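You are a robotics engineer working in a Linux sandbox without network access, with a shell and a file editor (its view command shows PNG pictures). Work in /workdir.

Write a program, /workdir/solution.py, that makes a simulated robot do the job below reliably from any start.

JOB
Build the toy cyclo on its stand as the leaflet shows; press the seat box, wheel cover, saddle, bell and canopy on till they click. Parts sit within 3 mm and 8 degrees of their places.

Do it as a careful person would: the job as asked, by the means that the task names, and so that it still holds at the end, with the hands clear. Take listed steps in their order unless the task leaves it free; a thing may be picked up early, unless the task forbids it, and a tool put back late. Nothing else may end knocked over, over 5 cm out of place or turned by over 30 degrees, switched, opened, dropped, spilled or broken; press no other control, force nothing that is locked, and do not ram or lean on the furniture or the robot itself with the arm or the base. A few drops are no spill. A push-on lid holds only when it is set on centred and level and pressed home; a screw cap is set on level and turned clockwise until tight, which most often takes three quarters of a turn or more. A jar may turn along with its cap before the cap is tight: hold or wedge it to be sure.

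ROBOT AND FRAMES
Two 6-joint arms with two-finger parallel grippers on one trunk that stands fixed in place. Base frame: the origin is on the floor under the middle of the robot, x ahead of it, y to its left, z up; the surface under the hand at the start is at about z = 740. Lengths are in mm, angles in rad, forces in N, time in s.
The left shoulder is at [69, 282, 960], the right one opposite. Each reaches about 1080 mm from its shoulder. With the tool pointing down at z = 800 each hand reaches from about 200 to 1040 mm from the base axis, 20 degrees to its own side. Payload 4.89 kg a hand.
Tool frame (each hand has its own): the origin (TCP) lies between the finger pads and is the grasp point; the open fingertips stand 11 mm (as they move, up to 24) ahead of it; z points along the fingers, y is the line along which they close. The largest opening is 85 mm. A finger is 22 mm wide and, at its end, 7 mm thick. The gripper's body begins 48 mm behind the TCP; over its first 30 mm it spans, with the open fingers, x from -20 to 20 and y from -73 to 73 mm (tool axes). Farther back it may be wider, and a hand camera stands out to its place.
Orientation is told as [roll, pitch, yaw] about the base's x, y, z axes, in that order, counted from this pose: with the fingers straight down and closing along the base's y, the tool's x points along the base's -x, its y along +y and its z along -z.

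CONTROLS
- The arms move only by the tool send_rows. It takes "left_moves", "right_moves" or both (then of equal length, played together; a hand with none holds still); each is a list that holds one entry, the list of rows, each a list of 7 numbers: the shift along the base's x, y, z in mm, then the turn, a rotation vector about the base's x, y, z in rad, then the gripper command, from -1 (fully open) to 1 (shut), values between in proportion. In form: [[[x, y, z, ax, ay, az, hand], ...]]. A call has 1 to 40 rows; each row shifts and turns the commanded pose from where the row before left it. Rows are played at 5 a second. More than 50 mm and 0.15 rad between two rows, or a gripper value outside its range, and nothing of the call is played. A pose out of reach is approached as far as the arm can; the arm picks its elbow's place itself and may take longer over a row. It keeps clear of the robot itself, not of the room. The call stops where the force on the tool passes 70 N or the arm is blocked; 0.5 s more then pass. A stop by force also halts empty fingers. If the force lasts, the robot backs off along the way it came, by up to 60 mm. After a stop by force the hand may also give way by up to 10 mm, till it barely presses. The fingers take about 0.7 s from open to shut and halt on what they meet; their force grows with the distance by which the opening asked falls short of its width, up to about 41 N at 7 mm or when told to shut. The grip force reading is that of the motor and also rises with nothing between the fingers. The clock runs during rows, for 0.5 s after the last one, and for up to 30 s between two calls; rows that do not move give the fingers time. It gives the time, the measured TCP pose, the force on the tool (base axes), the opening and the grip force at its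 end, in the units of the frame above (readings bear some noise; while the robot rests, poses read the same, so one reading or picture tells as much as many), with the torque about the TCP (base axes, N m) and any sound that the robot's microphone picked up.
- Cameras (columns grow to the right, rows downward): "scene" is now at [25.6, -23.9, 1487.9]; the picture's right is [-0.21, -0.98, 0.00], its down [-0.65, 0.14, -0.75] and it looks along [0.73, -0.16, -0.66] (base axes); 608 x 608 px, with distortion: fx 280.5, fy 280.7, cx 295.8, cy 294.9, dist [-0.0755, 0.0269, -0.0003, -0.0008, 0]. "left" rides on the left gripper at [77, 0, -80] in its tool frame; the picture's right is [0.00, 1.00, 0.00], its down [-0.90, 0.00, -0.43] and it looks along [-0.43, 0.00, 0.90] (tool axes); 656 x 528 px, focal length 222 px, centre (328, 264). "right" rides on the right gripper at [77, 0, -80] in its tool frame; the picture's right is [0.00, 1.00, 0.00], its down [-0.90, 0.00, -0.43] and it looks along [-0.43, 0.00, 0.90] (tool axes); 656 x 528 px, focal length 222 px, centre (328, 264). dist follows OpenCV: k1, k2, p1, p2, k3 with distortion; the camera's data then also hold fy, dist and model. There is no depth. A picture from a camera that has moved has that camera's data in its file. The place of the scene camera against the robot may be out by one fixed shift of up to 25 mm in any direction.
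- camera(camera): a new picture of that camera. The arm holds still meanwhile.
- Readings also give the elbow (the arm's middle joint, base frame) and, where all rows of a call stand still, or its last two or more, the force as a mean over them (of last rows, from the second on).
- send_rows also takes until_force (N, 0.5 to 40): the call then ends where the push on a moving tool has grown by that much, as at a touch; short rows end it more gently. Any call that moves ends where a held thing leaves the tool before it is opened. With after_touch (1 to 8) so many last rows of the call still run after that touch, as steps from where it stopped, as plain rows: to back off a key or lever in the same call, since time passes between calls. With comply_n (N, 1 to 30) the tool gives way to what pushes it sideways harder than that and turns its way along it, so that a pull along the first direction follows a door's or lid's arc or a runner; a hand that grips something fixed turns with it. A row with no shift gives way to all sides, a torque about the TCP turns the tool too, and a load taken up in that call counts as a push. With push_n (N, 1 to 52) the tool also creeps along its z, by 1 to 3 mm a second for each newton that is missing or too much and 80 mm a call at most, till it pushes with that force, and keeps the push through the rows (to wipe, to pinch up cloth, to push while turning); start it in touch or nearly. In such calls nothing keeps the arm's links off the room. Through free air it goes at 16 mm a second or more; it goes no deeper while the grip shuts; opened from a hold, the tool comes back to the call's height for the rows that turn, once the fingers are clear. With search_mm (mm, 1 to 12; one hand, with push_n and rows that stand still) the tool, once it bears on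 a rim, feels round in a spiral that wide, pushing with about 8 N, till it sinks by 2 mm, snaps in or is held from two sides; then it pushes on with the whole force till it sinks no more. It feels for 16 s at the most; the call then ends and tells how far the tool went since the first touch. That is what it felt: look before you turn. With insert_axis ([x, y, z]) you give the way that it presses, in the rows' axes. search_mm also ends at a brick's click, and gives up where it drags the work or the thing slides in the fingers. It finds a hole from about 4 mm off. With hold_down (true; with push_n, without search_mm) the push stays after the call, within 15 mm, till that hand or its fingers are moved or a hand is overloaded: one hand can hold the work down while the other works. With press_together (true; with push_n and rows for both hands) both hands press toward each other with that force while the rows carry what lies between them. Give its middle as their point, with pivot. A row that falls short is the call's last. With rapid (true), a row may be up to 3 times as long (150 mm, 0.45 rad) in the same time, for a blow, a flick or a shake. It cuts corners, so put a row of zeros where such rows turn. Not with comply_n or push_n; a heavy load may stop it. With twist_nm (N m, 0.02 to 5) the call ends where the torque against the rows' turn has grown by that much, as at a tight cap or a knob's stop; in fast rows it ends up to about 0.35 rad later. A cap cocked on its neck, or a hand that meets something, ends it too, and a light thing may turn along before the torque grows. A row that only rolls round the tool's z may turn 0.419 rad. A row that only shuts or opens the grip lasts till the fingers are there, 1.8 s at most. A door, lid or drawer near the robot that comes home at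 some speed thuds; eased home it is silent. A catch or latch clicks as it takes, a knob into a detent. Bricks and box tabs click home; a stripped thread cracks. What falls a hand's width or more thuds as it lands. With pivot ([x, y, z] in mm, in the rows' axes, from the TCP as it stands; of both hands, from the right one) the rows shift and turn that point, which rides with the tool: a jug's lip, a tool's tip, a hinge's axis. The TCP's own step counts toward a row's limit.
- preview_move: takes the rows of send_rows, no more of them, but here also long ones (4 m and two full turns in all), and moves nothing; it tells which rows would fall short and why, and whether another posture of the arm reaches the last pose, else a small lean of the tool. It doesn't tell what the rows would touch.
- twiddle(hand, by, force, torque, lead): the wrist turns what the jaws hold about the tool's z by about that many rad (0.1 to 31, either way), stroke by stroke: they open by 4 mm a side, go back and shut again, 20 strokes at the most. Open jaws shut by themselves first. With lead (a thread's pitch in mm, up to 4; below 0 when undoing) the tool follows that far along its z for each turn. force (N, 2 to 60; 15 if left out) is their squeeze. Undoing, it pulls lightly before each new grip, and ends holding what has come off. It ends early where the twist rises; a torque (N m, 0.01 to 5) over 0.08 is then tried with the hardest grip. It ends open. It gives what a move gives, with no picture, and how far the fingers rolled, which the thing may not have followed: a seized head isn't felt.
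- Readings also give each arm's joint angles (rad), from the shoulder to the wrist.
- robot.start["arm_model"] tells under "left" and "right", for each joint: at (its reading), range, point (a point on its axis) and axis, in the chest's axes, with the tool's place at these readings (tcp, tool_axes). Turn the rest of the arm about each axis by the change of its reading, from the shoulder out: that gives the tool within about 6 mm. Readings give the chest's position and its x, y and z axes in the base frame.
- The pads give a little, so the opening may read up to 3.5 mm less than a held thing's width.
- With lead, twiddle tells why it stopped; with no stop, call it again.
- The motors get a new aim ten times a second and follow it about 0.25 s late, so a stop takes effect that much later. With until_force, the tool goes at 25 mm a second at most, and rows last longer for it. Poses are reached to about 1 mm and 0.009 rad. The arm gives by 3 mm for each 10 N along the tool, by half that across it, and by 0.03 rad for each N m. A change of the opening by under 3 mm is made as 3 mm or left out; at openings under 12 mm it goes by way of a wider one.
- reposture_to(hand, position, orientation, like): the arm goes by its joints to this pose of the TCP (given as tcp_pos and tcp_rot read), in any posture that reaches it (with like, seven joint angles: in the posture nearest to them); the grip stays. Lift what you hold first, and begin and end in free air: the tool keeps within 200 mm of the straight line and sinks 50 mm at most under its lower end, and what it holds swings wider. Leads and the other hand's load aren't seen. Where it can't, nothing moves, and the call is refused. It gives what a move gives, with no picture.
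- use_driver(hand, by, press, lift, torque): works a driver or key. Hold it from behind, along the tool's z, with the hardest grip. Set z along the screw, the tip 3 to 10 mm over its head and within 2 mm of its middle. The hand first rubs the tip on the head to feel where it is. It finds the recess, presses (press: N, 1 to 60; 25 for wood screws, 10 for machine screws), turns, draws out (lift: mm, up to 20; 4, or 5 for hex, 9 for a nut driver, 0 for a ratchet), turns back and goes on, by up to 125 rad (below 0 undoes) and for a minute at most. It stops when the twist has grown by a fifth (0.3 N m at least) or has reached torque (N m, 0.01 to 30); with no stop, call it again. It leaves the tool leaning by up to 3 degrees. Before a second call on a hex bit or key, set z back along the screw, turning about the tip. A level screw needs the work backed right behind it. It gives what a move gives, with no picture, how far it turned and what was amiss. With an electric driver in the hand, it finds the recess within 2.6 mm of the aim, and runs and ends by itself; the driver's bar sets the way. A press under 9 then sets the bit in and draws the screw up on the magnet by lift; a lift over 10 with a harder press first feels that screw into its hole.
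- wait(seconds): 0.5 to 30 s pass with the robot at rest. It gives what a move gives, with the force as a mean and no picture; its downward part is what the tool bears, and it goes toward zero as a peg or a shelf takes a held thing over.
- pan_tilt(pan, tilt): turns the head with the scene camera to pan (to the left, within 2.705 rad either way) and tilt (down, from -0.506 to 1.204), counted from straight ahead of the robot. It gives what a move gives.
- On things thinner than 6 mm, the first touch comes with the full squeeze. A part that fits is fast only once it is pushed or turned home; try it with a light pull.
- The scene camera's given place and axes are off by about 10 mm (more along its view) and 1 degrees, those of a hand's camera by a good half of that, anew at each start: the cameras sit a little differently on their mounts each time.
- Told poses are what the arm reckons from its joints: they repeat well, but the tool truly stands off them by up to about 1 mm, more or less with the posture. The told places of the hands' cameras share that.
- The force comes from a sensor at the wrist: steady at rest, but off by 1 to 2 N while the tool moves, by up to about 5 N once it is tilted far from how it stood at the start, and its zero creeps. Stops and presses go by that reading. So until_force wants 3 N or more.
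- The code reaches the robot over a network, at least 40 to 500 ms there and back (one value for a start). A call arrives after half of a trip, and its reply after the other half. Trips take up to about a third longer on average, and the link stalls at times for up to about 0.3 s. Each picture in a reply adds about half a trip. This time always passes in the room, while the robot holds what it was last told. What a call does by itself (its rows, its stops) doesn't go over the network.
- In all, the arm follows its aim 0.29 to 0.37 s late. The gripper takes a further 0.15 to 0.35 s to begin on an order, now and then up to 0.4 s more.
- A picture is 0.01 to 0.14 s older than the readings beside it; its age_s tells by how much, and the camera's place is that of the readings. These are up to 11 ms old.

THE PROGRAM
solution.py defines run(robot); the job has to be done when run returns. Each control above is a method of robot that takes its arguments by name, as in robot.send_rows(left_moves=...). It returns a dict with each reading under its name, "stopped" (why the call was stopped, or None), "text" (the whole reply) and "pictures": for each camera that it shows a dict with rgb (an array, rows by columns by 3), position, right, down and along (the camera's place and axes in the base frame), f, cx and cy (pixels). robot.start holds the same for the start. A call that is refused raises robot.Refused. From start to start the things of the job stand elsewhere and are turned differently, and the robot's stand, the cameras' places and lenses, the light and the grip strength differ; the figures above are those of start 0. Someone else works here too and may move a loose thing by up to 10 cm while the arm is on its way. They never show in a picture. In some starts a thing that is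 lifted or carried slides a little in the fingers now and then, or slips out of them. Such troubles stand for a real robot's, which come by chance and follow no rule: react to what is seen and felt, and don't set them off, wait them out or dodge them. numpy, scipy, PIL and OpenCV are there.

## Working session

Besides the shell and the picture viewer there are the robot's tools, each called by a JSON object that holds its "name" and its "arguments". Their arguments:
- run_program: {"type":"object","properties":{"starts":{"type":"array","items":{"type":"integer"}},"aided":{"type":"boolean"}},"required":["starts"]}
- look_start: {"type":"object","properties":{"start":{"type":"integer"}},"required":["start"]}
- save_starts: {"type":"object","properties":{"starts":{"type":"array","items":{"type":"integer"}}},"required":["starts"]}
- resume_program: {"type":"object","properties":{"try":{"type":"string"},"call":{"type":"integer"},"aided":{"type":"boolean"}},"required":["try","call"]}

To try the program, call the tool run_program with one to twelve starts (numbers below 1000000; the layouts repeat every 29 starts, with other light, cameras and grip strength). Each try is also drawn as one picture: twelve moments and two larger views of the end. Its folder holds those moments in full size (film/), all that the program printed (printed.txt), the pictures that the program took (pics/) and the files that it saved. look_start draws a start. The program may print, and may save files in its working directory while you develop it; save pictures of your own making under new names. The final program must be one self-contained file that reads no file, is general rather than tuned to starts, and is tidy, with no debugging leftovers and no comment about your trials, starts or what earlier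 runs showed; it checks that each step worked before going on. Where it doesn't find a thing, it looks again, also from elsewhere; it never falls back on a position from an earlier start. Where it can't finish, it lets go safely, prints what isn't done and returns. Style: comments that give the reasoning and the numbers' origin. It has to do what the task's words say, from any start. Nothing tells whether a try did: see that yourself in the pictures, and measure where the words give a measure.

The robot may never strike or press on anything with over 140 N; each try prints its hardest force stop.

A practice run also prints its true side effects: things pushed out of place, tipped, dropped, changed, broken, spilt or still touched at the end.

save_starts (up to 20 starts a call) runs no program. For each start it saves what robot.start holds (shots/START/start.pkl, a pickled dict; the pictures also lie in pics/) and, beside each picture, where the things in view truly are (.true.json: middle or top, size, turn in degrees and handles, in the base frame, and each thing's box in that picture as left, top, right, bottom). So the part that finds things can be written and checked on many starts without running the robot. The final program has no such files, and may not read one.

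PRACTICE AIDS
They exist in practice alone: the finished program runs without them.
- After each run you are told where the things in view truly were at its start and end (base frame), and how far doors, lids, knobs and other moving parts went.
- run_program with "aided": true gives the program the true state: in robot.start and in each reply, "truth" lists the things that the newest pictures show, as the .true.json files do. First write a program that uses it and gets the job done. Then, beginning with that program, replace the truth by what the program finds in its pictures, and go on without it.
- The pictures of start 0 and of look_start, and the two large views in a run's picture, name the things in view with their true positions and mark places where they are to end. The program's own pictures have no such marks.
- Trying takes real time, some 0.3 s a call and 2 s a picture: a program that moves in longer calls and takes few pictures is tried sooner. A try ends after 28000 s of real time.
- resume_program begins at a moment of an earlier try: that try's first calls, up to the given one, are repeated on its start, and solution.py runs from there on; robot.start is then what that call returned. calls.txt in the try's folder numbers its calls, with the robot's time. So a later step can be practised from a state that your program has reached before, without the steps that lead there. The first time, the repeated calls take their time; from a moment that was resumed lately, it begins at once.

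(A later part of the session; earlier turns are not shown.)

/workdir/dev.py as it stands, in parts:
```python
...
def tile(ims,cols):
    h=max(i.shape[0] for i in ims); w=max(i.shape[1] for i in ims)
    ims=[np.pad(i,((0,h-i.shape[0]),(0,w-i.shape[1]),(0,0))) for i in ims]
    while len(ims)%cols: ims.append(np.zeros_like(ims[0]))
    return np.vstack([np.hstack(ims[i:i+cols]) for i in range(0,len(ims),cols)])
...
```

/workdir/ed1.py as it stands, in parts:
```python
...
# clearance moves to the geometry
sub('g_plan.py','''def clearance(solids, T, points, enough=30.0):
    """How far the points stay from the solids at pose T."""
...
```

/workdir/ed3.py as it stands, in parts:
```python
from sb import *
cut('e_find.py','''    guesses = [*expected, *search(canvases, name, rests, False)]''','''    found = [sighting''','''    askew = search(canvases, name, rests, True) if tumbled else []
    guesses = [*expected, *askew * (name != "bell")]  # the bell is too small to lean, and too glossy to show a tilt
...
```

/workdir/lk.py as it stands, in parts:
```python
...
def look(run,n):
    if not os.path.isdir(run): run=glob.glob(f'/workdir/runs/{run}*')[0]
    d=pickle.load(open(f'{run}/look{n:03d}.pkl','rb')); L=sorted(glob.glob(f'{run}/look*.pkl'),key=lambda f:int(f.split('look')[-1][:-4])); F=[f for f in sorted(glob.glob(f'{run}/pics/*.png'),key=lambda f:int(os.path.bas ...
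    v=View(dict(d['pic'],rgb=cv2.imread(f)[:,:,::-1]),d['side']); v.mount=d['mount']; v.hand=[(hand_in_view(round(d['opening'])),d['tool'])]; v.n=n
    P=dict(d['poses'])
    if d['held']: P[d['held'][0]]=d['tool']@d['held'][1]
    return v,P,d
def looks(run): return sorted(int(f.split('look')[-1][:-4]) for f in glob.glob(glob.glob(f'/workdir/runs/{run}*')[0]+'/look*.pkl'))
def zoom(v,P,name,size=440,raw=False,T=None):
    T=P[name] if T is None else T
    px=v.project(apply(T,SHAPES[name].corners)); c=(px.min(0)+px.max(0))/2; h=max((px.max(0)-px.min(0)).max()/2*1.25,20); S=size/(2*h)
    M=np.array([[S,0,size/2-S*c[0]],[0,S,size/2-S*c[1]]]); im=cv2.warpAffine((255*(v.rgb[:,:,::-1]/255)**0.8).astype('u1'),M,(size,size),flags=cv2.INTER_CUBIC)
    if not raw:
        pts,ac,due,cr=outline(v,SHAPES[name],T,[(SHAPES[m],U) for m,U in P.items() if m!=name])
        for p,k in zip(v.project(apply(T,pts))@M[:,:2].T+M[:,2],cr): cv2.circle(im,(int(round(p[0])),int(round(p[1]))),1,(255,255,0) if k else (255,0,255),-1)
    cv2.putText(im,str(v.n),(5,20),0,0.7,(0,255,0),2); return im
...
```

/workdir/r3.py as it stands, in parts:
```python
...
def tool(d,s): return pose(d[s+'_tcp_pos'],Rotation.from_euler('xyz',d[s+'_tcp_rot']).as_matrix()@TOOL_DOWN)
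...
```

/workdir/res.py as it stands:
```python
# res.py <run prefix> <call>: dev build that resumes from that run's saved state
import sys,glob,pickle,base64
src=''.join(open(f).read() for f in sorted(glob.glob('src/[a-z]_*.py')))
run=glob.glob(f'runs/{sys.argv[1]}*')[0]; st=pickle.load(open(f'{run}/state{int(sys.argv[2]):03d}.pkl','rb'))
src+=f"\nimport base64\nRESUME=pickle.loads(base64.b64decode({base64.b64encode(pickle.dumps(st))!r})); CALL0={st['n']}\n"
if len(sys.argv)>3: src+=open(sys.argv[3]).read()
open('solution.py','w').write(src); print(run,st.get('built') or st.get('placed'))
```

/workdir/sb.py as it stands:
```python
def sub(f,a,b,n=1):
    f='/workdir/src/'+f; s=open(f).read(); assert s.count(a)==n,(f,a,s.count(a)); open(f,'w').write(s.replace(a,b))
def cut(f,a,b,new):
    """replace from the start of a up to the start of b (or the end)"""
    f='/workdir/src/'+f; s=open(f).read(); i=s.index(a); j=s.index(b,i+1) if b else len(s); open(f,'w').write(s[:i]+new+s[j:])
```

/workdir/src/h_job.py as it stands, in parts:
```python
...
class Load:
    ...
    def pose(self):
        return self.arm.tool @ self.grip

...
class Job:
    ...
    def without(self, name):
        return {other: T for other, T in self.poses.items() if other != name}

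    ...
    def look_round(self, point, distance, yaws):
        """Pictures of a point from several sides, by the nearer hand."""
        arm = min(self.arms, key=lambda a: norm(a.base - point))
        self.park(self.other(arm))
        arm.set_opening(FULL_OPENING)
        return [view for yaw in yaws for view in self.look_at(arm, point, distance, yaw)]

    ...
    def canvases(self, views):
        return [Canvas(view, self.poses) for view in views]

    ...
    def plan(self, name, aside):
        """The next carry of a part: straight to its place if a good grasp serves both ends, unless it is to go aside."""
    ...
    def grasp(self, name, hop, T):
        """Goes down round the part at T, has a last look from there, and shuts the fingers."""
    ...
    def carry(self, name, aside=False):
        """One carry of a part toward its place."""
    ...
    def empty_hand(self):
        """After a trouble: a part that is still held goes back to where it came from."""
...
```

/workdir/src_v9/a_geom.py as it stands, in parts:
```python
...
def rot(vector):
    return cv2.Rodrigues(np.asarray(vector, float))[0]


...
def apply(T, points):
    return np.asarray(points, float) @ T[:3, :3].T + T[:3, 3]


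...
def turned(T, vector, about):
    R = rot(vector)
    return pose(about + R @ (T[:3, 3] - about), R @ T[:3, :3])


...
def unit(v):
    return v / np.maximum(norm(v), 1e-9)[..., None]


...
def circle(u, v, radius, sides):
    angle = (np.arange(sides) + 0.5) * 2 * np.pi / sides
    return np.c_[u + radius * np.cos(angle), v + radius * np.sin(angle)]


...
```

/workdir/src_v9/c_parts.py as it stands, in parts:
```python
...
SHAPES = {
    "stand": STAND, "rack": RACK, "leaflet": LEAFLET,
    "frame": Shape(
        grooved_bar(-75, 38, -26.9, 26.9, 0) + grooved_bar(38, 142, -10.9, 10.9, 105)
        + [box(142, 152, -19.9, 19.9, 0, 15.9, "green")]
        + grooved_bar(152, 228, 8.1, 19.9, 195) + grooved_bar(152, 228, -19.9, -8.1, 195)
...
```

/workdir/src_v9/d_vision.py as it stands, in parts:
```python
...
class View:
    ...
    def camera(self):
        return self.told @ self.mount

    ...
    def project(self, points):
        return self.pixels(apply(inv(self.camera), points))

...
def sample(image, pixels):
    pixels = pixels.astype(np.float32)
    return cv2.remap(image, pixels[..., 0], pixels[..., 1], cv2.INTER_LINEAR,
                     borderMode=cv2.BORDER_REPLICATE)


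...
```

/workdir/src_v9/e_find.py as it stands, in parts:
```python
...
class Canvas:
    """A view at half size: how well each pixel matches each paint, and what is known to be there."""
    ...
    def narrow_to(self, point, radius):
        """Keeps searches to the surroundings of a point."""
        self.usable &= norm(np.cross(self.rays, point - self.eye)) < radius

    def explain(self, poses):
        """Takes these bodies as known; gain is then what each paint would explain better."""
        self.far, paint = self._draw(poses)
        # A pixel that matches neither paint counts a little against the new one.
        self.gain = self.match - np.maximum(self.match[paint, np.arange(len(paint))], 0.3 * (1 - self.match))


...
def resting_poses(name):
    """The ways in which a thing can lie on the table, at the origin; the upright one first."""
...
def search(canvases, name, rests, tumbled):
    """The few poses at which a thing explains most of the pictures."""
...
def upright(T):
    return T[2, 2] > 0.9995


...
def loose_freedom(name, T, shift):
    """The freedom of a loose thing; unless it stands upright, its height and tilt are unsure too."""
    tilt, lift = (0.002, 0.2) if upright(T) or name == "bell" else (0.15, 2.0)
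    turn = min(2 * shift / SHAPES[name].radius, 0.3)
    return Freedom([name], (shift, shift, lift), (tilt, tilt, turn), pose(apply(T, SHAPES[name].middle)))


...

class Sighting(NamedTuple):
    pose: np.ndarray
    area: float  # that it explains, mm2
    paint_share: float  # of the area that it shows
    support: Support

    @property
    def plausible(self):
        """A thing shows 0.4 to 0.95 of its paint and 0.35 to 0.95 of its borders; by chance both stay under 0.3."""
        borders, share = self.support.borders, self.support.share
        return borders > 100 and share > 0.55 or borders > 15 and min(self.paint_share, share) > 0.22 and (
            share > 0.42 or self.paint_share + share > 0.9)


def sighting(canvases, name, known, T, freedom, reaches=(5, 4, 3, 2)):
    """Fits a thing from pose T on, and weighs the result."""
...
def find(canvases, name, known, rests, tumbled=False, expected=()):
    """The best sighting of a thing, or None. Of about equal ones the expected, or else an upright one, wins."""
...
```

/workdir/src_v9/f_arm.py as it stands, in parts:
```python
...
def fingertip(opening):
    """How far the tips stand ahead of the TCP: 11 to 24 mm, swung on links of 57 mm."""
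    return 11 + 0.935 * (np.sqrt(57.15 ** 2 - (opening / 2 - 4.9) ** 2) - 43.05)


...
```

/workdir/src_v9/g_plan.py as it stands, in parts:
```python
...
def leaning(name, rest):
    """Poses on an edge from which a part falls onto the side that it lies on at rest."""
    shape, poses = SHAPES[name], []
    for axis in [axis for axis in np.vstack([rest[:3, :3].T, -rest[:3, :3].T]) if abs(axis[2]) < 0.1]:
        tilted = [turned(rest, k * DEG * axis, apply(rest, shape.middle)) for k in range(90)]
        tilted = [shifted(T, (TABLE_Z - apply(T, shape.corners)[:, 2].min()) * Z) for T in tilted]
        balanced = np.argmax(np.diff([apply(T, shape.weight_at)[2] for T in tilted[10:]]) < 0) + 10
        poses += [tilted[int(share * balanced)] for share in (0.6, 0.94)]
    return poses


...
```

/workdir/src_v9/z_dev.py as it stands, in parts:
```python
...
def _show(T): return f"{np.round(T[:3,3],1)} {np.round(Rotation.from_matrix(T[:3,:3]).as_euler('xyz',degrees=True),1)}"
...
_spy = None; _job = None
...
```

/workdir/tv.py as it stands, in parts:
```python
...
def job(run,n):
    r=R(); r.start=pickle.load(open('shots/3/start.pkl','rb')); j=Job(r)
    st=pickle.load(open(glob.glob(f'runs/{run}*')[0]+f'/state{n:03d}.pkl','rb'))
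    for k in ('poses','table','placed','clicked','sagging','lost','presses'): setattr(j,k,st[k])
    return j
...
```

```bash
cd /workdir; cat > t44.py <<'EOF'
from lk import *
run='046_start121'; ims=[]
for n in [n for n in looks(run) if n>400 and not look(run,n)[2]['held']][:12]:
    v,P,d=look(run,n); P={k:T for k,T in P.items() if k!='bell'}; truth=d['truth']['bell']
    c=Canvas(v,P); c.narrow_to(np.array(truth['centre']),30); c.explain(P)
    S=[sighting([c],'bell',P,T,loose_freedom('bell',T,5)) for T in search([c],'bell',resting_poses('bell')[2:],False)]
    s=max(S,key=lambda s:s.support.evidence+100*(s.pose[0,2]>0.9)); print(n,truth,[(s.pose[:2,2].round(2),round(s.support.evidence)) for s in S])
    ims.append(zoom(v,P,'bell',T=s.pose))
cv2.imwrite('v/a.png',tile(ims,4))
EOF
rm -f v/a.png; python3 t44.py | cut -c1-330
```

```text
401 {'name': 'bell', 'centre': [399.0, -401.0, 749.0], 'size': [18.0, 18.0, 16.0], 'yaw': -95.0, 'tilt': 90, 'foot_top_z': [738.0, 760.0]} [(array([-0.99,  0.11]), 20), (array([-0.,  1.]), 14), (array([ 0.99, -0.11]), 18), (array([-0.04, -1.  ]), 11)]
404 {'name': 'bell', 'centre': [399.0, -401.0, 749.0], 'size': [18.0, 18.0, 16.0], 'yaw': -95.0, 'tilt': 90, 'foot_top_z': [738.0, 760.0]} [(array([-1. ,  0.1]), 18), (array([ 0.99, -0.1 ]), 23), (array([-0.84,  0.54]), 2), (array([0.06, 1.  ]), -6)]
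412 {'name': 'bell', 'centre': [399.0, -401.0, 749.0], 'size': [18.0, 18.0, 16.0], 'yaw': -96.0, 'tilt': 90, 'foot_top_z': [738.0, 760.0]} [(array([-1. ,  0.1]), 23), (array([ 1.  , -0.09]), 19), (array([0.1 , 0.99]), 4), (array([-0.25,  0.97]), 4)]
415 {'name': 'bell', 'centre': [399.0, -401.0, 749.0], 'size': [18.0, 18.0, 16.0], 'yaw': -96.0, 'tilt': 90, 'foot_top_z': [738.0, 760.0]} [(array([-0.99,  0.15]), 18), (array([ 0.99, -0.1 ]), 30), (array([0.17, 0.99]), 4), (array([ 0.02, -1.  ]), 0)]
483 {'name': 'bell', 'centre': [400.0, -400.0, 749.0], 'size': [18.0, 18.0, 16.0], 'yaw': -91.0, 'tilt': 90, 'foot_top_z': [738.0, 760.0]} [(array([-0.03, -1.  ]), 4), (array([-0.93, -0.37]), 1), (array([0.2 , 0.98]), 9), (array([0.98, 0.21]), 4)]
485 {'name': 'bell', 'centre': [400.0, -400.0, 749.0], 'size': [18.0, 18.0, 16.0], 'yaw': -91.0, 'tilt': 90, 'foot_top_z': [738.0, 760.0]} [(array([ 1., -0.]), 14), (array([-1.  , -0.01]), 13), (array([ 0.42, -0.91]), 1), (array([-0.46,  0.89]), 3)]
489 {'name': 'bell', 'centre': [400.0, -400.0, 749.0], 'size': [18.0, 18.0, 16.0], 'yaw': -91.0, 'tilt': 90, 'foot_top_z': [738.0, 760.0]} [(array([0.08, 1.  ]), -2), (array([ 1.  , -0.04]), 17), (array([-1.  , -0.01]), 5), (array([ 0., -1.]), 3)]
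492 {'name': 'bell', 'centre': [400.0, -400.0, 749.0], 'size': [18.0, 18.0, 16.0], 'yaw': -91.0, 'tilt': 90, 'foot_top_z': [738.0, 760.0]} [(array([ 1.  , -0.04]), 22), (array([0.22, 0.98]), -13), (array([ 0., -1.]), 0), (array([-1., -0.]), 11)]
518 {'name': 'bell', 'centre': [397.0, -401.0, 749.0], 'size': [18.0, 18.0, 16.0], 'yaw': -92.0, 'tilt': 90, 'foot_top_z': [738.0, 760.0]} [(array([ 1.  , -0.04]), 25), (array([-1.  ,  0.04]), 16), (array([-0.11, -0.99]), 7), (array([-0.06,  1.  ]), 9)]
521 {'name': 'bell', 'centre': [397.0, -401.0, 749.0], 'size': [18.0, 18.0, 16.0], 'yaw': -92.0, 'tilt': 90, 'foot_top_z': [738.0, 760.0]} [(array([ 1.  , -0.04]), 23), (array([-1.  , -0.05]), 12), (array([-0.11, -0.99]), 4), (array([-0.09,  1.  ]), 1)]
591 {'name': 'bell', 'centre': [395.0, -400.0, 749.0], 'size': [18.0, 18.0, 16.0], 'yaw': -92.0, 'tilt': 90, 'foot_top_z': [738.0, 760.0]} [(array([-0.1, -1. ]), 4), (array([ 1.  , -0.05]), 6), (array([0.22, 0.98]), 9), (array([-0.95, -0.32]), 2)]
593 {'name': 'bell', 'centre': [395.0, -400.0, 749.0], 'size': [18.0, 18.0, 16.0], 'yaw': -92.0, 'tilt': 90, 'foot_top_z': [738.0, 760.0]} [(array([-1.  ,  0.03]), 13), (array([ 1.  , -0.02]), 14), (array([ 0.4 , -0.92]), 1), (array([-0.53,  0.85]), 2)]
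```

View /workdir/v/a.png

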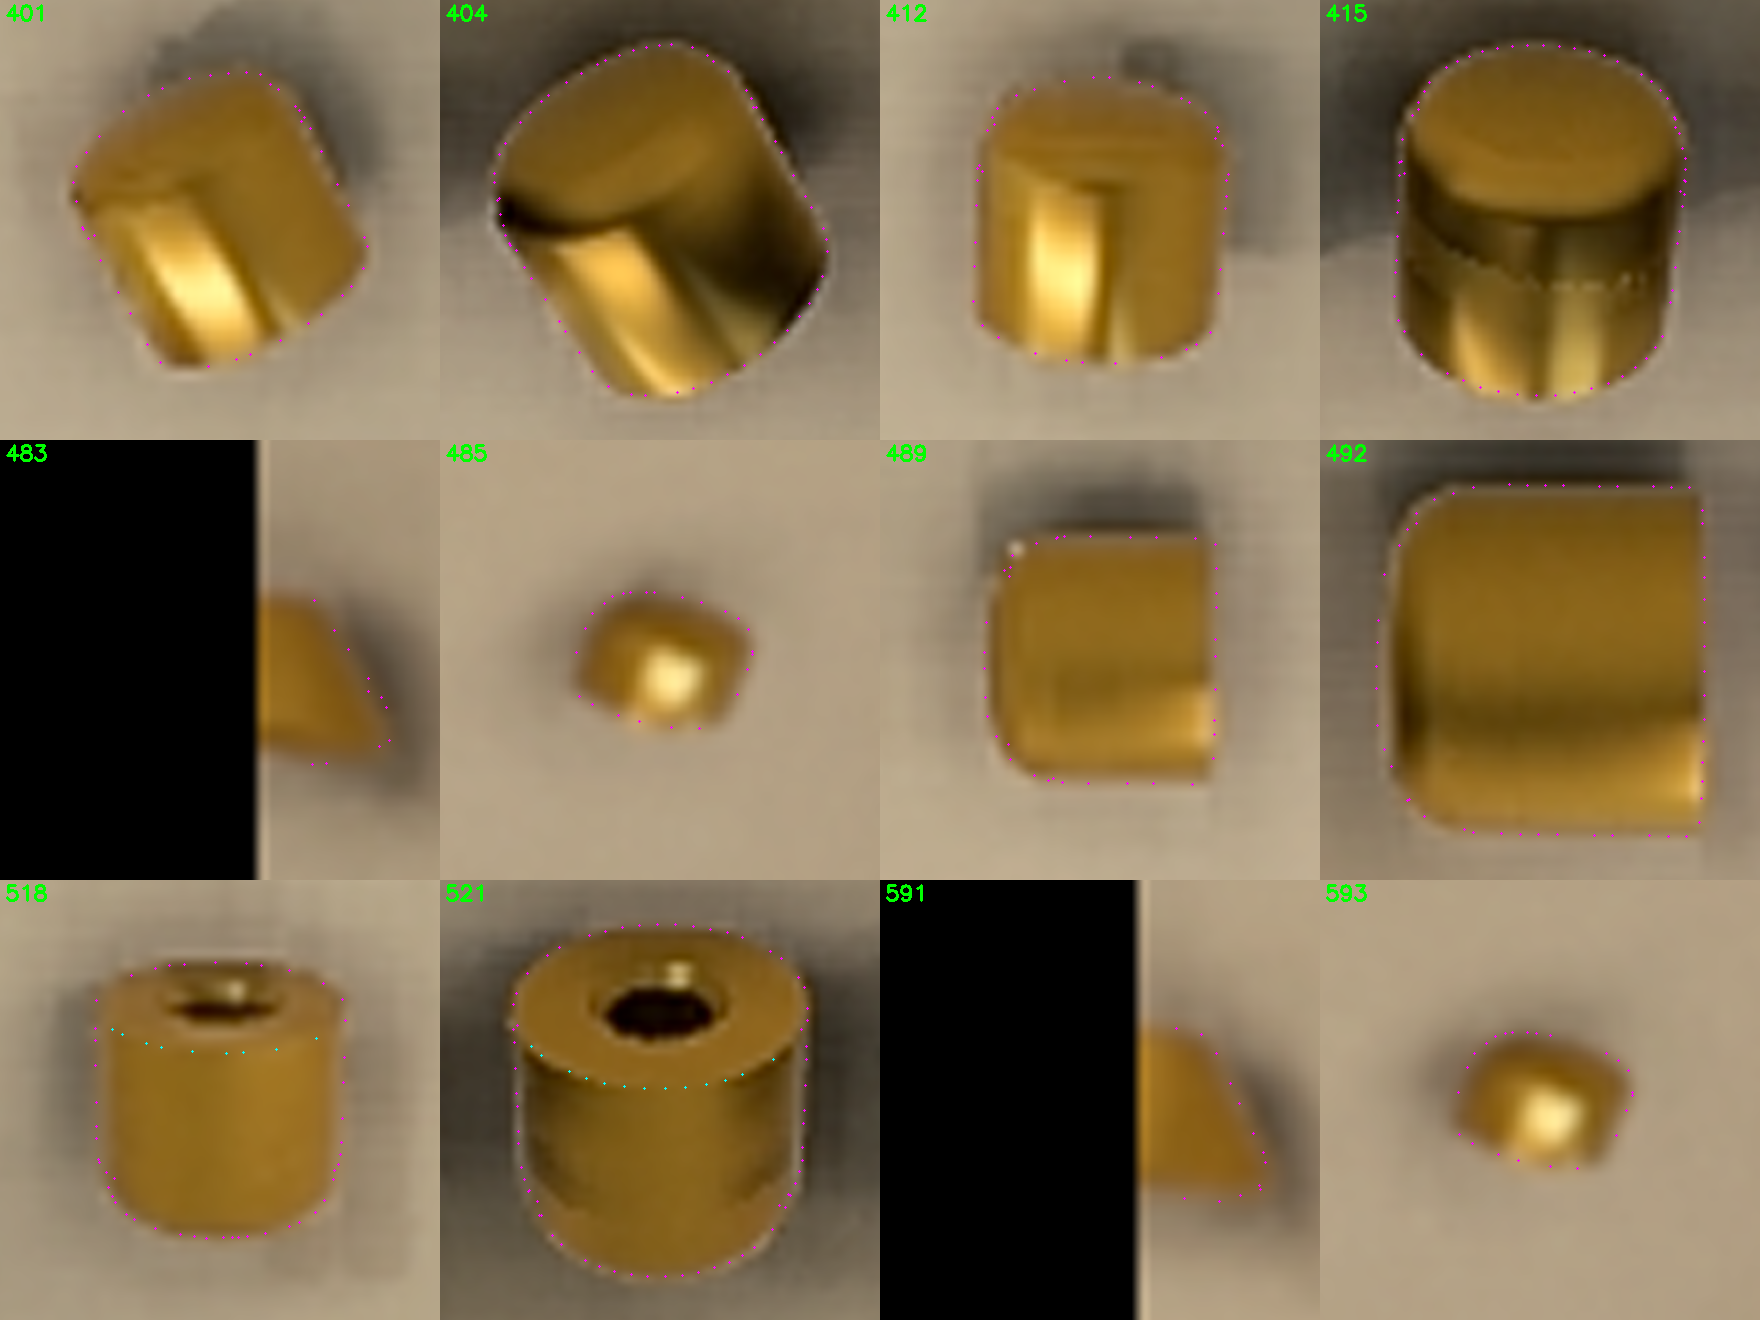

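```bash
cd /workdir; ls runs/046_start120/state*; cat > ex.py <<'EOF'
def _b(j):
    for name in ('seat pad', 'bell'):
        T = j.poses[name]; m = SHAPES[name].middle
        j.poses[name] = turned(T, np.pi * T[:3, 0], apply(T, m))
    Job.review = lambda *a: None
    Job.lose = lambda *a: None
    for name in ('seat pad', 'bell'):
        for k in range(4):
            if upright(j.poses[name]): break
            try: j.carry(name, aside=True)
            except Trouble as t:
                print(t)
                if j.load: j.empty_hand()
            T = j.poses[name]; rest = max(resting_poses(name), key=lambda r: r[2, :3] @ T[2, :3])
            print(name, _show(T), _spy.truth[name])
            views = j.look_round(apply(T, SHAPES[name].middle), 60, (1.4, 0, -1.4))
            cs = j.canvases(views)
            seen = find(cs, name, j.without(name), [rest], False)
            U = seen.pose
            if U[:3, 2] @ T[:3, 2] < 0: U = turned(U, np.pi * Z, apply(U, SHAPES[name].middle))
            j.poses[name] = U; print('   now', _show(U))
        j.look_round(apply(j.poses[name], SHAPES[name].middle), 190, (1.4, 0, -1.4))
        j.look_round(apply(j.poses[name], SHAPES[name].middle), 40, (1.4, 0, -1.4))
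        print('END', name, _spy.n, _spy.truth[name])
    pickle.dump(dict({k: getattr(j, k) for k in _KEYS}, arms=[(a.mount, a.grip) for a in j.arms], n=_spy.n), open(f'state{_spy.n:03d}.pkl', 'wb'))
Job.build = _b
Job.withdraw = lambda j: None
EOF
python3 res.py 046_start120 232 ex.py
```

```text
runs/046_start120/state028.pkl
runs/046_start120/state047.pkl
runs/046_start120/state065.pkl
runs/046_start120/state083.pkl
runs/046_start120/state102.pkl
runs/046_start120/state122.pkl
runs/046_start120/state130.pkl
runs/046_start120/state154.pkl
runs/046_start120/state171.pkl
runs/046_start120/state191.pkl
runs/046_start120/state206.pkl
runs/046_start120/state226.pkl
runs/046_start120/state232.pkl
runs/046_start120/state252.pkl
runs/046_start120/state272.pkl
runs/046_start120/state292.pkl
runs/046_start120/state299.pkl
runs/046_start120/state318.pkl
runs/046_start120/state343.pkl
runs/046_start120 ['frame', 'front wheel pair', 'pedal crank', 'single wheel', 'seat box', 'wheel cover', 'footrest', 'saddle']
```

{"name": "resume_program", "arguments": {"try": "046_start120", "call": 232, "aided": true}}

```text
start 120: the program ran to its end; ended at 844 s after 138 calls; force stops 0; side effects: none; picture: runs/047_start120/film.png
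truly, at the start (base frame, mm): cyclo frame middle [493.0, 109.0, 753.0], turned -149.0 degrees; front wheel pair middle [815.0, 324.0, 786.0], turned -90.0 degrees; pedal crank middle [625.0, 326.0, 786.0], turned -90.0 degrees; single wheel middle [710.0, 326.0, 786.0], turned -90.0 degrees; footrest middle [770.0, -107.0, 760.0], turned 155.0 degrees; handlebar middle [835.0, -316.0, 784.0], turned -88.0 degrees; seat pad middle [728.0, -295.0, 748.0], turned -130.0 degrees; backrest middle [619.0, -279.0, 784.0], turned 76.0 degrees; seat box middle [578.0, -420.0, 759.0], turned -125.0 degrees; wheel cover middle [540.0, -180.0, 761.0], turned 163.0 degrees; saddle middle [877.0, -151.0, 753.0], turned 31.0 degrees; bell middle [918.0, -234.0, 748.0], turned -41.0 degrees; canopy middle [785.0, 187.0, 749.0], turned -144.0 degrees
truly, at the end (base frame, mm): cyclo frame middle [670.0, -45.0, 797.0], turned -90.0 degrees; front wheel pair middle [669.0, 32.0, 795.0], turned -90.0 degrees; pedal crank middle [671.0, -73.0, 795.0], turned -90.0 degrees; single wheel middle [670.0, -163.0, 795.0], turned -91.0 degrees; footrest middle [670.0, 93.0, 820.0], turned -90.0 degrees; handlebar middle [835.0, -316.0, 784.0], turned -88.0 degrees; seat pad middle [467.0, -61.0, 748.0], turned 134.0 degrees; backrest middle [619.0, -279.0, 784.0], turned 76.0 degrees; seat box middle [670.0, 30.0, 819.0], turned -90.0 degrees; wheel cover middle [670.0, -163.0, 821.0], turned 90.0 degrees; saddle middle [671.0, -71.0, 834.0], turned -90.0 degrees; bell middle [507.0, -175.0, 748.0], turned 94.0 degrees; canopy middle [785.0, 187.0, 749.0], turned -144.0 degrees
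tre': [707.0, -352.0, 748.0], 'size': [18.0, 18.0, 16.0], 'yaw': -87.0, 'tilt': 0, 'foot_top_z': [740.0, 756.0]}
   [290] find bell (3 views, 1, 0s) area 0.76 edges 0.45/173 [ 706.3 -351.1  755.8] [180.    0.  -51.5] mid [ 706. -351.  748.] {'centre': [707.0, -352.0, 748.0], 'yaw': -87.0, 'tilt': 0}
   now [ 706.3 -351.1  755.8] [180.    0.  -51.5]
[290] bell: right ROUGH via [ 705.  -350.   756.4] [-180.     0.  -111.9] w=18.00033372931278 open 38/38 tilt 0/0 cost 2.0 at [ 706. -351.] (6.6s)
bell [ 705.  -350.   756.4] [-180.     0.  -111.9] {'name': 'bell', 'centre': [705.0, -351.0, 748.0], 'size': [18.0, 18.0, 16.0], 'yaw': 138.0, 'tilt': 0, 'foot_top_z': [740.0, 756.0]}
   [312] find bell (3 views, 1, 0s) area 0.77 edges 0.47/175 [ 704.2 -350.9  755.8] [180.    0.  -51.6] mid [ 704. -351.  748.] {'centre': [705.0, -351.0, 748.0], 'yaw': 138.0, 'tilt': 0}
   now [ 704.2 -350.9  755.8] [180.    0.  -51.6]
[312] bell: right ROUGH via [ 505.  -175.   756.4] [-180.     0.   -23.2] w=17.99918656244845 open 38/38 tilt 0/0 cost 2.0 at [ 704. -351.] (6.5s)
bell [ 505.  -175.   756.4] [-180.     0.   -23.2] {'name': 'bell', 'centre': [503.0, -175.0, 748.0], 'size': [18.0, 18.0, 16.0], 'yaw': 93.0, 'tilt': 0, 'foot_top_z': [740.0, 756.0]}
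   [335] find bell (3 views, 1, 0s) area 0.79 edges 0.51/173 [ 502.6 -174.8  755.7] [180.    0.  -54.3] mid [ 503. -175.  747.] {'centre': [503.0, -175.0, 748.0], 'yaw': 93.0, 'tilt': 0}
   now [ 502.6 -174.8  755.7] [180.    0.  -54.3]
[335] bell: right ROUGH via [ 505.  -175.   756.4] [-180.     0.    25.8] w=17.97098859620123 open 38/38 tilt 0/0 cost 2.1 at [ 503. -175.] (7.1s)
bell [ 505.  -175.   756.4] [-180.     0.    25.8] {'name': 'bell', 'centre': [507.0, -175.0, 748.0], 'size': [18.0, 18.0, 16.0], 'yaw': 94.0, 'tilt': 0, 'foot_top_z': [740.0, 756.0]}
   [356] find bell (3 views, 1, 0s) area 0.75 edges 0.43/176 [ 505.4 -174.6  755.9] [180.    0.  -52.9] mid [ 505. -175.  748.] {'centre': [507.0, -175.0, 748.0], 'yaw': 94.0, 'tilt': 0}
   now [ 505.4 -174.6  755.9] [180.    0.  -52.9]
END bell 370 {'name': 'bell', 'centre': [507.0, -175.0, 748.0], 'size': [18.0, 18.0, 16.0], 'yaw': 94.0, 'tilt': 0, 'foot_top_z': [740.0, 756.0]}
Not done: seat pad, handlebar, bell, backrest, canopy.
calls 370 sim 844s real 250s off: ['seat pad [-203.5  -99.3  -88.9] tilt 180', 'handlebar [ 164.5 -286.3  -61.1] tilt 0', 'bell [-163.5 -145.4 -140.7] tilt 0', 'backrest [ -51.5 -284.8  -89.1] tilt 0', 'canopy [ 114.4  149.6 -169. ] tilt 0']
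```

```bash
cd /workdir; cut -c1-250 runs/047_start120/printed.txt | head -20; python3 -c "
from lk import *
print(looks('047_start120'))"
```

```text
[232] seat pad: right via [474.5 -69.5 762.7] [ -66.    0. -135.] w=49.6 open 57/70 tilt 60/54 cost 9.6 at [ 729. -295.] (0.7s)
seat pad [474.5 -69.5 762.7] [ -66.    0. -135.] {'name': 'seat pad', 'centre': [467.0, -61.0, 748.0], 'size': [50.0, 50.0, 17.0], 'yaw': 134.0, 'tilt': 180, 'foot_top_z': [740.0, 757.0]}
   [255] find seat pad (3 views, 1, 0s) area 0.92 edges 0.82/295 [466.5 -60.6 740.3] [ -0.   -0.  -45.8] mid [467. -61. 749.] {'centre': [467.0, -61.0, 748.0], 'yaw': 134.0, 'tilt': 180}
   now [466.5 -60.6 740.3] [ -0.   -0.  -45.8]
END seat pad 269 {'name': 'seat pad', 'centre': [467.0, -61.0, 748.0], 'size': [50.0, 50.0, 17.0], 'yaw': 134.0, 'tilt': 180, 'foot_top_z': [740.0, 757.0]}
[269] bell: right ROUGH via [ 705.  -350.   756.4] [180.   -0.  -42.6] w=17.928831699600224 open 38/38 tilt 0/0 cost 2.1 at [ 918. -234.] (7.0s)
bell [ 705.  -350.   756.4] [180.   -0.  -42.6] {'name': 'bell', 'centre': [707.0, -352.0, 748.0], 'size': [18.0, 18.0, 16.0], 'yaw': -87.0, 'tilt': 0, 'foot_top_z': [740.0, 756.0]}
   [290] find bell (3 views, 1, 0s) area 0.76 edges 0.45/173 [ 706.3 -351.1  755.8] [180.    0.  -51.5] mid [ 706. -351.  748.] {'centre': [707.0, -352.0, 748.0], 'yaw': -87.0, 'tilt': 0}
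   now [ 706.3 -351.1  755.8] [180.    0.  -51.5]
[290] bell: right ROUGH via [ 705.  -350.   756.4] [-180.     0.  -111.9] w=18.00033372931278 open 38/38 tilt 0/0 cost 2.0 at [ 706. -351.] (6.6s)
bell [ 705.  -350.   756.4] [-180.     0.  -111.9] {'name': 'bell', 'centre': [705.0, -351.0, 748.0], 'size': [18.0, 18.0, 16.0], 'yaw': 138.0, 'tilt': 0, 'foot_top_z': [740.0, 756.0]}
   [312] find bell (3 views, 1, 0s) area 0.77 edges 0.47/175 [ 704.2 -350.9  755.8] [180.    0.  -51.6] mid [ 704. -351.  748.] {'centre': [705.0, -351.0, 748.0], 'yaw': 138.0, 'tilt': 0}
   now [ 704.2 -350.9  755.8] [180.    0.  -51.6]
[312] bell: right ROUGH via [ 505.  -175.   756.4] [-180.     0.   -23.2] w=17.99918656244845 open 38/38 tilt 0/0 cost 2.0 at [ 704. -351.] (6.5s)
bell [ 505.  -175.   756.4] [-180.     0.   -23.2] {'name': 'bell', 'centre': [503.0, -175.0, 748.0], 'size': [18.0, 18.0, 16.0], 'yaw': 93.0, 'tilt': 0, 'foot_top_z': [740.0, 756.0]}
   [335] find bell (3 views, 1, 0s) area 0.79 edges 0.51/173 [ 502.6 -174.8  755.7] [180.    0.  -54.3] mid [ 503. -175.  747.] {'centre': [503.0, -175.0, 748.0], 'yaw': 93.0, 'tilt': 0}
   now [ 502.6 -174.8  755.7] [180.    0.  -54.3]
[335] bell: right ROUGH via [ 505.  -175.   756.4] [-180.     0.    25.8] w=17.97098859620123 open 38/38 tilt 0/0 cost 2.1 at [ 503. -175.] (7.1s)
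bell [ 505.  -175.   756.4] [-180.     0.    25.8] {'name': 'bell', 'centre': [507.0, -175.0, 748.0], 'size': [18.0, 18.0, 16.0], 'yaw': 94.0, 'tilt': 0, 'foot_top_z': [740.0, 756.0]}
   [356] find bell (3 views, 1, 0s) area 0.75 edges 0.43/176 [ 505.4 -174.6  755.9] [180.    0.  -52.9] mid [ 505. -175.  748.] {'centre': [507.0, -175.0, 748.0], 'yaw': 94.0, 'tilt': 0}
[235, 238, 244, 251, 253, 255, 258, 260, 262, 265, 267, 269, 272, 275, 286, 288, 290, 293, 296, 308, 310, 312, 315, 318, 331, 333, 335, 338, 341, 352, 354, 356, 359, 361, 363, 366, 368, 370]
```

```bash
cd /workdir; rm -f v/a.png; RAW=1 P="seat pad" N=3 python3 lk.py 047_start120 258 260 262 265 267 269 2>&1 | tail -3
```

```text
(no output)
```

View /workdir/v/a.png

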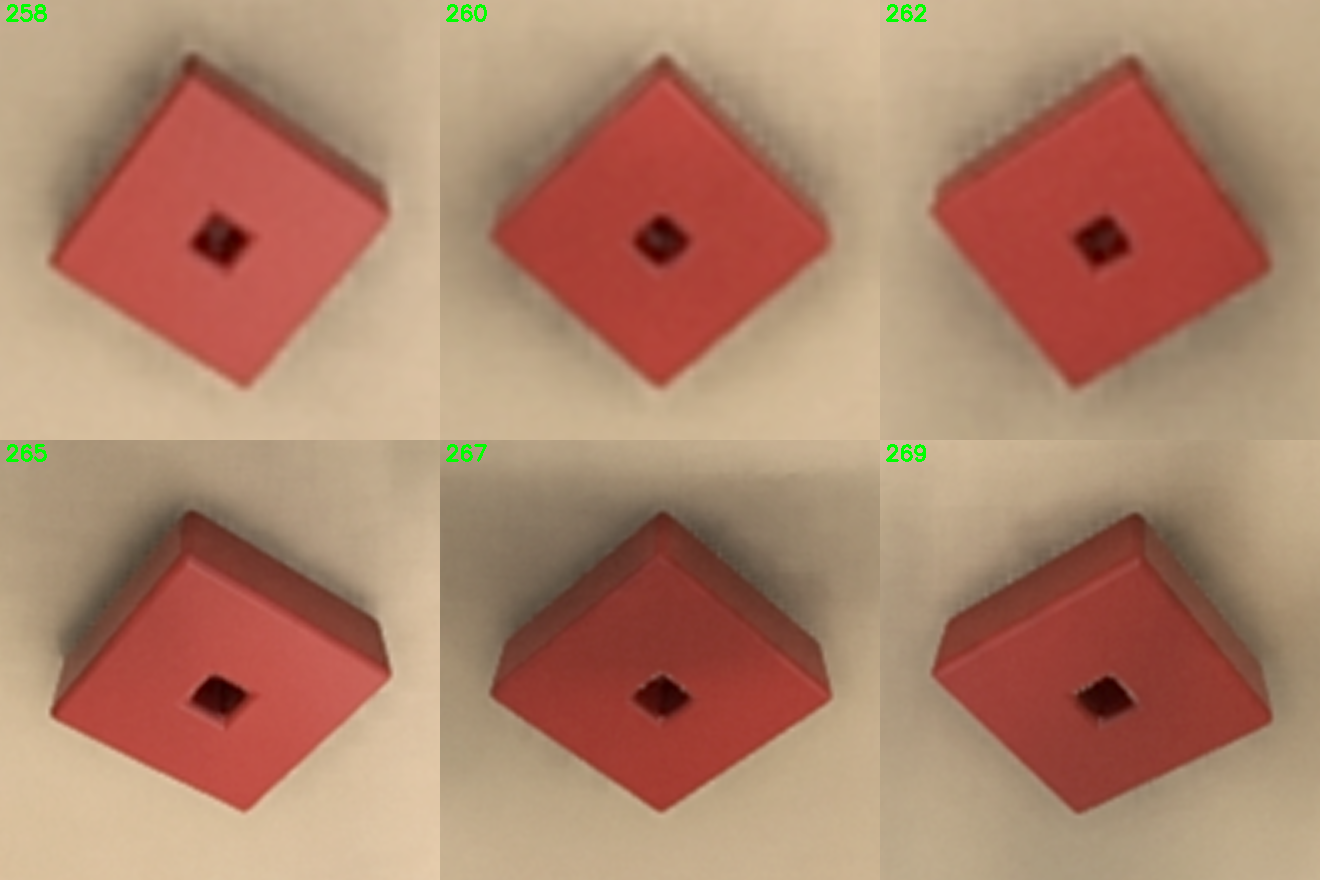

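```bash
cd /workdir; python3 - <<'EOF'
from sb import *
sub('e_find.py', '''class Sighting(NamedTuple):''', '''def hole_evidence(views, T):
    """Above 0 where the pictures show a peg's hole in the middle of the underside of a part at T, else below."""
    evidence = 0
    for view in views:
        if unit(T[:3, 3] - view.camera[:3, 3]) @ T[:3, 2] > 0.35:
            rings = [apply(T, np.insert(circle(0, 0, radius, 12), 2, 0, 1)) for radius in (1.5, 7)]
            hole, rim = (np.median(sample(view.tints, view.project(ring)[None])[..., 0]) for ring in rings)
            evidence += rim - hole - 0.35  # a hole is darker by 0.7 to 1.3, a plain face by under 0.1
    return evidence


class Sighting(NamedTuple):''')
sub('g_plan.py', '''    for axis in [axis for axis in np.vstack([rest[:3, :3].T, -rest[:3, :3].T]) if abs(axis[2]) < 0.1]:
        tilted''', '''    level = next((axis for axis in rest[:3, :3].T if abs(axis[2]) < 0.1), X)
    for axis in [rot(k * np.pi / 2 * Z) @ level for k in range(4)]:
        tilted''')
EOF
cat > t45.py <<'EOF'
from lk import *
def dark(views,T):
    return [round(float(hole_evidence([v],T)),2) for v in views]
def test(run,group,name):
    L=[look(run,n) for n in group]; P={k:T for k,T in L[0][1].items() if k!=name}; truth=L[-1][2]['truth'][name]
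    cs=[Canvas(v,P) for v,_,_ in L]; views=[c.view for c in cs]
    for c in cs: c.narrow_to(np.array(truth['centre']),SHAPES[name].radius+10)
    s=find(cs,name,P,resting_poses(name),True); T=s.pose; U=turned(T,np.pi*T[:3,0],apply(T,SHAPES[name].middle))
    print(group,truth['tilt'],truth['yaw'],'axis',T[:3,2].round(2),f'{s.paint_share:.2f} {s.support.share:.2f}',dark(views,T),dark(views,U))
for g in [(251,253,255),(258,260,262),(265,267,269),(235,),(238,)]: test('047_start120',g,'seat pad')
for g in [(286,288,290),(308,310,312),(359,361,363),(366,368,370)]: test('047_start120',g,'bell')
for g in [(401,412),(412,489,518),(401,489,518),(518,),(412,),(489,)]: test('046_start121',g,'bell')
EOF
python3 t45.py
```

```text
(251, 253, 255) 180 134.0 axis [-0.  0.  1.] 0.91 0.82 [0.0, 0.0, 0.0] [1.13, 0.73, 0.67]
(258, 260, 262) 180 134.0 axis [-0.01 -0.03 -1.  ] 0.94 0.82 [0.66, 0.52, 0.55] [0.0, 0.0, 0.0]
(265, 267, 269) 180 134.0 axis [ 0. -0.  1.] 0.89 0.80 [0.0, 0.0, 0.0] [1.06, 0.7, 0.79]
(235,) 0 -130.0 axis [-0.  0.  1.] 0.97 0.72 [0.0] [-0.35]
(238,) 0 -130.0 axis [ 0.01 -0.02 -1.  ] 0.92 0.61 [-0.35] [0.0]
(286, 288, 290) 0 -87.0 axis [-0.  0.  1.] 0.83 0.82 [0.0, 0.0, 0.0] [0.16, -0.07, -0.02]
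(308, 310, 312) 0 138.0 axis [-0.  0.  1.] 0.81 0.80 [0.0, 0.0, 0.0] [0.14, -0.1, 0.01]
(359, 361, 363) 0 94.0 axis [ 0. -0.  1.] 0.73 0.80 [0.0, 0.0, 0.0] [-0.41, -0.03, 0.02]
(366, 368, 370) 0 94.0 axis [-0.  0.  1.] 0.85 0.73 [0.0, 0.0, 0.0] [0.16, -0.09, -0.01]
(401, 412) 90 -96.0 axis [-0.99  0.12 -0.  ] 0.77 0.77 [0.0, -0.23] [0.0, 0.0]
(412, 489, 518) 90 -92.0 axis [-1.    0.03 -0.  ] 0.73 0.56 [-0.27, 0.0, 0.0] [0.0, 0.0, -0.06]
(401, 489, 518) 90 -92.0 axis [-1.    0.05 -0.  ] 0.77 0.56 [0.0, 0.0, 0.0] [0.0, 0.0, -0.15]
(518,) 90 -92.0 axis [ 1.   -0.04 -0.  ] 0.89 0.91 [0.28] [0.0]
(412,) 90 -96.0 axis [-1.   0.1 -0. ] 0.74 0.86 [-0.24] [0.0]
(489,) 90 -91.0 axis [ 1.   -0.04  0.  ] 0.89 0.83 [0.0] [0.0]
```

```bash
cd /workdir; cat > t46.py <<'EOF'
from tv import *
j0=lambda: job('046_start120',272)
for k,rest in enumerate(resting_poses('bell')):
  for at in [(918,-234),(700,-350),(480,-100),(399,-401)]:
    for yaw in ((0,) if k<2 else (0,0.8,1.6,2.4,3.2,4,4.8)):
        j=j0(); j.poses['bell']=pose((*at,0),rot(yaw*Z))@rest; t=time.time()
        try:
            h=j.plan('bell',False); tl=lambda s: round(np.degrees(np.arccos(min(1,-(s.part@h.grasp.tool)[2,2]))))
            print(k,at,yaw,'ROUGH'*h.grasp.rough,'FINAL' if h.final else h.end.part[:3,2].round(2),tl(h.start),tl(h.end),f'cost {h.cost:.1f} tip',(apply(h.grasp.tool,fingertip(18)*Z)-(0,0,7))@h.grasp.tool[:3,:3],f'{time.time()-t:.1f}s')
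        except Trouble as e: print(k,at,yaw,e)
EOF
python3 t46.py
```

```text
0 (918, -234) 0  FINAL 0 0 cost 1.5 tip [0.  0.  4.5] 1.9s
0 (700, -350) 0  FINAL 0 0 cost 1.5 tip [0.  0.  4.5] 1.6s
0 (480, -100) 0  FINAL 0 0 cost 1.5 tip [0.  0.  4.5] 3.3s
0 (399, -401) 0  FINAL 0 0 cost 1.5 tip [0.  0.  4.5] 1.7s
1 (918, -234) 0  [ 0.68  0.39 -0.62] 22 29 cost 3.3 tip [0. 0. 2.] 7.4s
1 (700, -350) 0  [ 0.68  0.39 -0.62] 22 29 cost 3.3 tip [0. 0. 2.] 7.8s
1 (480, -100) 0  [ 0.68  0.39 -0.62] 22 29 cost 3.3 tip [0. 0. 2.] 9.0s
1 (399, -401) 0  [-0.2  -0.76 -0.62] 7 44 cost 4.0 tip [6.  0.  4.5] 7.1s
2 (918, -234) 0  [-0.   -0.72  0.69] 0 51 cost 5.4 tip [-6.  0. -0.] 0.3s
2 (918, -234) 0.8  [ 0.51 -0.51  0.69] 17 45 cost 5.2 tip [ 6.  0. -0.] 0.3s
2 (918, -234) 1.6  [-0.51  0.51  0.69] 30 28 cost 4.0 tip [ 0.  0. -0.] 0.5s
2 (918, -234) 2.4  [0.   0.72 0.69] 15 37 cost 3.4 tip [ 0. -0.  2.] 0.4s
2 (918, -234) 3.2  [ 0.51 -0.51  0.69] 30 28 cost 4.0 tip [ 0.  0. -0.] 0.5s
2 (918, -234) 4  [ 0.51 -0.51  0.69] 25 21 cost 3.4 tip [ 0.  0. -0.] 0.6s
2 (918, -234) 4.8  [0.51 0.51 0.69] 25 51 cost 6.2 tip [ 6. -0. -0.] 0.3s
2 (700, -350) 0  [-0.51  0.51  0.69] 30 28 cost 4.0 tip [ 0.  0. -0.] 0.5s
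2 (700, -350) 0.8  [0.   0.72 0.69] 21 29 cost 3.6 tip [ 0.  0. -0.] 0.3s
2 (700, -350) 1.6  [-0.51  0.51  0.69] 8 45 cost 4.9 tip [-6. -0. -0.] 0.3s
2 (700, -350) 2.4  [-0.72  0.    0.69] 15 37 cost 3.4 tip [ 0. -0.  2.] 0.3s
2 (700, -350) 3.2  [ 0.51 -0.51  0.69] 30 28 cost 4.0 tip [ 0.  0. -0.] 0.4s
2 (700, -350) 4  [ 0.51 -0.51  0.69] 25 21 cost 3.4 tip [ 0.  0. -0.] 0.5s
2 (700, -350) 4.8  [ 0.72 -0.    0.69] 30 28 cost 4.0 tip [ 0.  0. -0.] 0.4s
2 (480, -100) 0  [-0.51  0.51  0.69] 30 28 cost 4.0 tip [-0. -0. -0.] 0.7s
2 (480, -100) 0.8  [0.   0.72 0.69] 21 29 cost 3.6 tip [ 0.  0. -0.] 0.6s
2 (480, -100) 1.6  [0.51 0.51 0.69] 30 28 cost 4.0 tip [ 0.  0. -0.] 0.6s
2 (480, -100) 2.4  [0.   0.72 0.69] 15 37 cost 3.4 tip [ 0. -0.  2.] 0.5s
2 (480, -100) 3.2  [ 0.51 -0.51  0.69] 30 28 cost 4.0 tip [ 0.  0. -0.] 0.6s
2 (480, -100) 4  [ 0.51 -0.51  0.69] 25 21 cost 3.4 tip [ 0.  0. -0.] 1.0s
2 (480, -100) 4.8  [ 0.72 -0.    0.69] 30 28 cost 4.0 tip [ 0.  0. -0.] 0.7s
2 (399, -401) 0  [-0.51  0.51  0.69] 30 28 cost 4.0 tip [ 0.  0. -0.] 0.5s
2 (399, -401) 0.8  [-0.51  0.51  0.69] 21 29 cost 3.6 tip [-0.  0. -0.] 0.4s
2 (399, -401) 1.6  [0.   0.72 0.69] 30 28 cost 4.0 tip [ 0.  0. -0.] 0.4s
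2 (399, -401) 2.4  [0.   0.72 0.69] 15 37 cost 3.4 tip [ 0. -0.  2.] 0.2s
2 (399, -401) 3.2  [0.51 0.51 0.69] 15 39 cost 4.6 tip [ 6.  0. -0.] 0.3s
2 (399, -401) 4  [-0.   -0.72  0.69] 25 21 cost 3.4 tip [-0.  0. -0.] 0.5s
2 (399, -401) 4.8  [ 0.72 -0.    0.69] 30 28 cost 4.0 tip [ 0.  0. -0.] 0.4s
```

```bash
cd /workdir; python3 - <<'EOF'
from sb import *
cut('e_find.py', 'def hole_evidence', 'class Sighting', '''def hole_evidence(views, T):
    """Above 0 where the pictures show a peg's hole in the middle of the underside of a part at T, else below."""
    evidence = 0
    for view in views:
        if unit(T[:3, 3] - view.camera[:3, 3]) @ T[:3, 2] > 0.35:
            rings = np.array([apply(T, np.insert(circle(0, 0, radius, 12), 2, 0, 1)) for radius in (1, 2, 6)])
            brightness = sample(view.tints, view.project(rings))[..., 0]
            # A hole is darker than its rim by 1 to 1.6, the middle of a glossy top by up to 0.4.
            evidence += np.median(brightness[2]) - brightness[:2].min() - 0.7
    return evidence


''')
EOF
python3 t45.py
```

```text
(251, 253, 255) 180 134.0 axis [-0.  0.  1.] 0.91 0.82 [0.0, 0.0, 0.0] [0.71, 0.44, 0.35]
(258, 260, 262) 180 134.0 axis [-0.01 -0.03 -1.  ] 0.94 0.82 [0.45, 0.17, 0.22] [0.0, 0.0, 0.0]
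(265, 267, 269) 180 134.0 axis [ 0. -0.  1.] 0.89 0.80 [0.0, 0.0, 0.0] [0.68, 0.49, 0.48]
(235,) 0 -130.0 axis [-0.  0.  1.] 0.97 0.72 [0.0] [-0.69]
(238,) 0 -130.0 axis [ 0.01 -0.02 -1.  ] 0.92 0.61 [-0.69] [0.0]
(286, 288, 290) 0 -87.0 axis [-0.  0.  1.] 0.83 0.82 [0.0, 0.0, 0.0] [-0.38, -0.57, -0.51]
(308, 310, 312) 0 138.0 axis [-0.  0.  1.] 0.81 0.80 [0.0, 0.0, 0.0] [-0.38, -0.59, -0.5]
(359, 361, 363) 0 94.0 axis [ 0. -0.  1.] 0.73 0.80 [0.0, 0.0, 0.0] [-0.43, -0.42, -0.38]
(366, 368, 370) 0 94.0 axis [-0.  0.  1.] 0.85 0.73 [0.0, 0.0, 0.0] [-0.25, -0.58, -0.46]
(401, 412) 90 -96.0 axis [-0.99  0.12 -0.  ] 0.77 0.77 [0.0, -0.61] [0.0, 0.0]
(412, 489, 518) 90 -92.0 axis [-1.    0.03 -0.  ] 0.73 0.56 [-0.63, 0.0, 0.0] [0.0, 0.0, -0.26]
(401, 489, 518) 90 -92.0 axis [-1.    0.05 -0.  ] 0.77 0.56 [0.0, 0.0, 0.0] [0.0, 0.0, -0.13]
(518,) 90 -92.0 axis [ 1.   -0.04 -0.  ] 0.89 0.91 [0.17] [0.0]
(412,) 90 -96.0 axis [-1.   0.1 -0. ] 0.74 0.86 [-0.62] [0.0]
(489,) 90 -91.0 axis [ 1.   -0.04  0.  ] 0.89 0.83 [0.0] [0.0]
```

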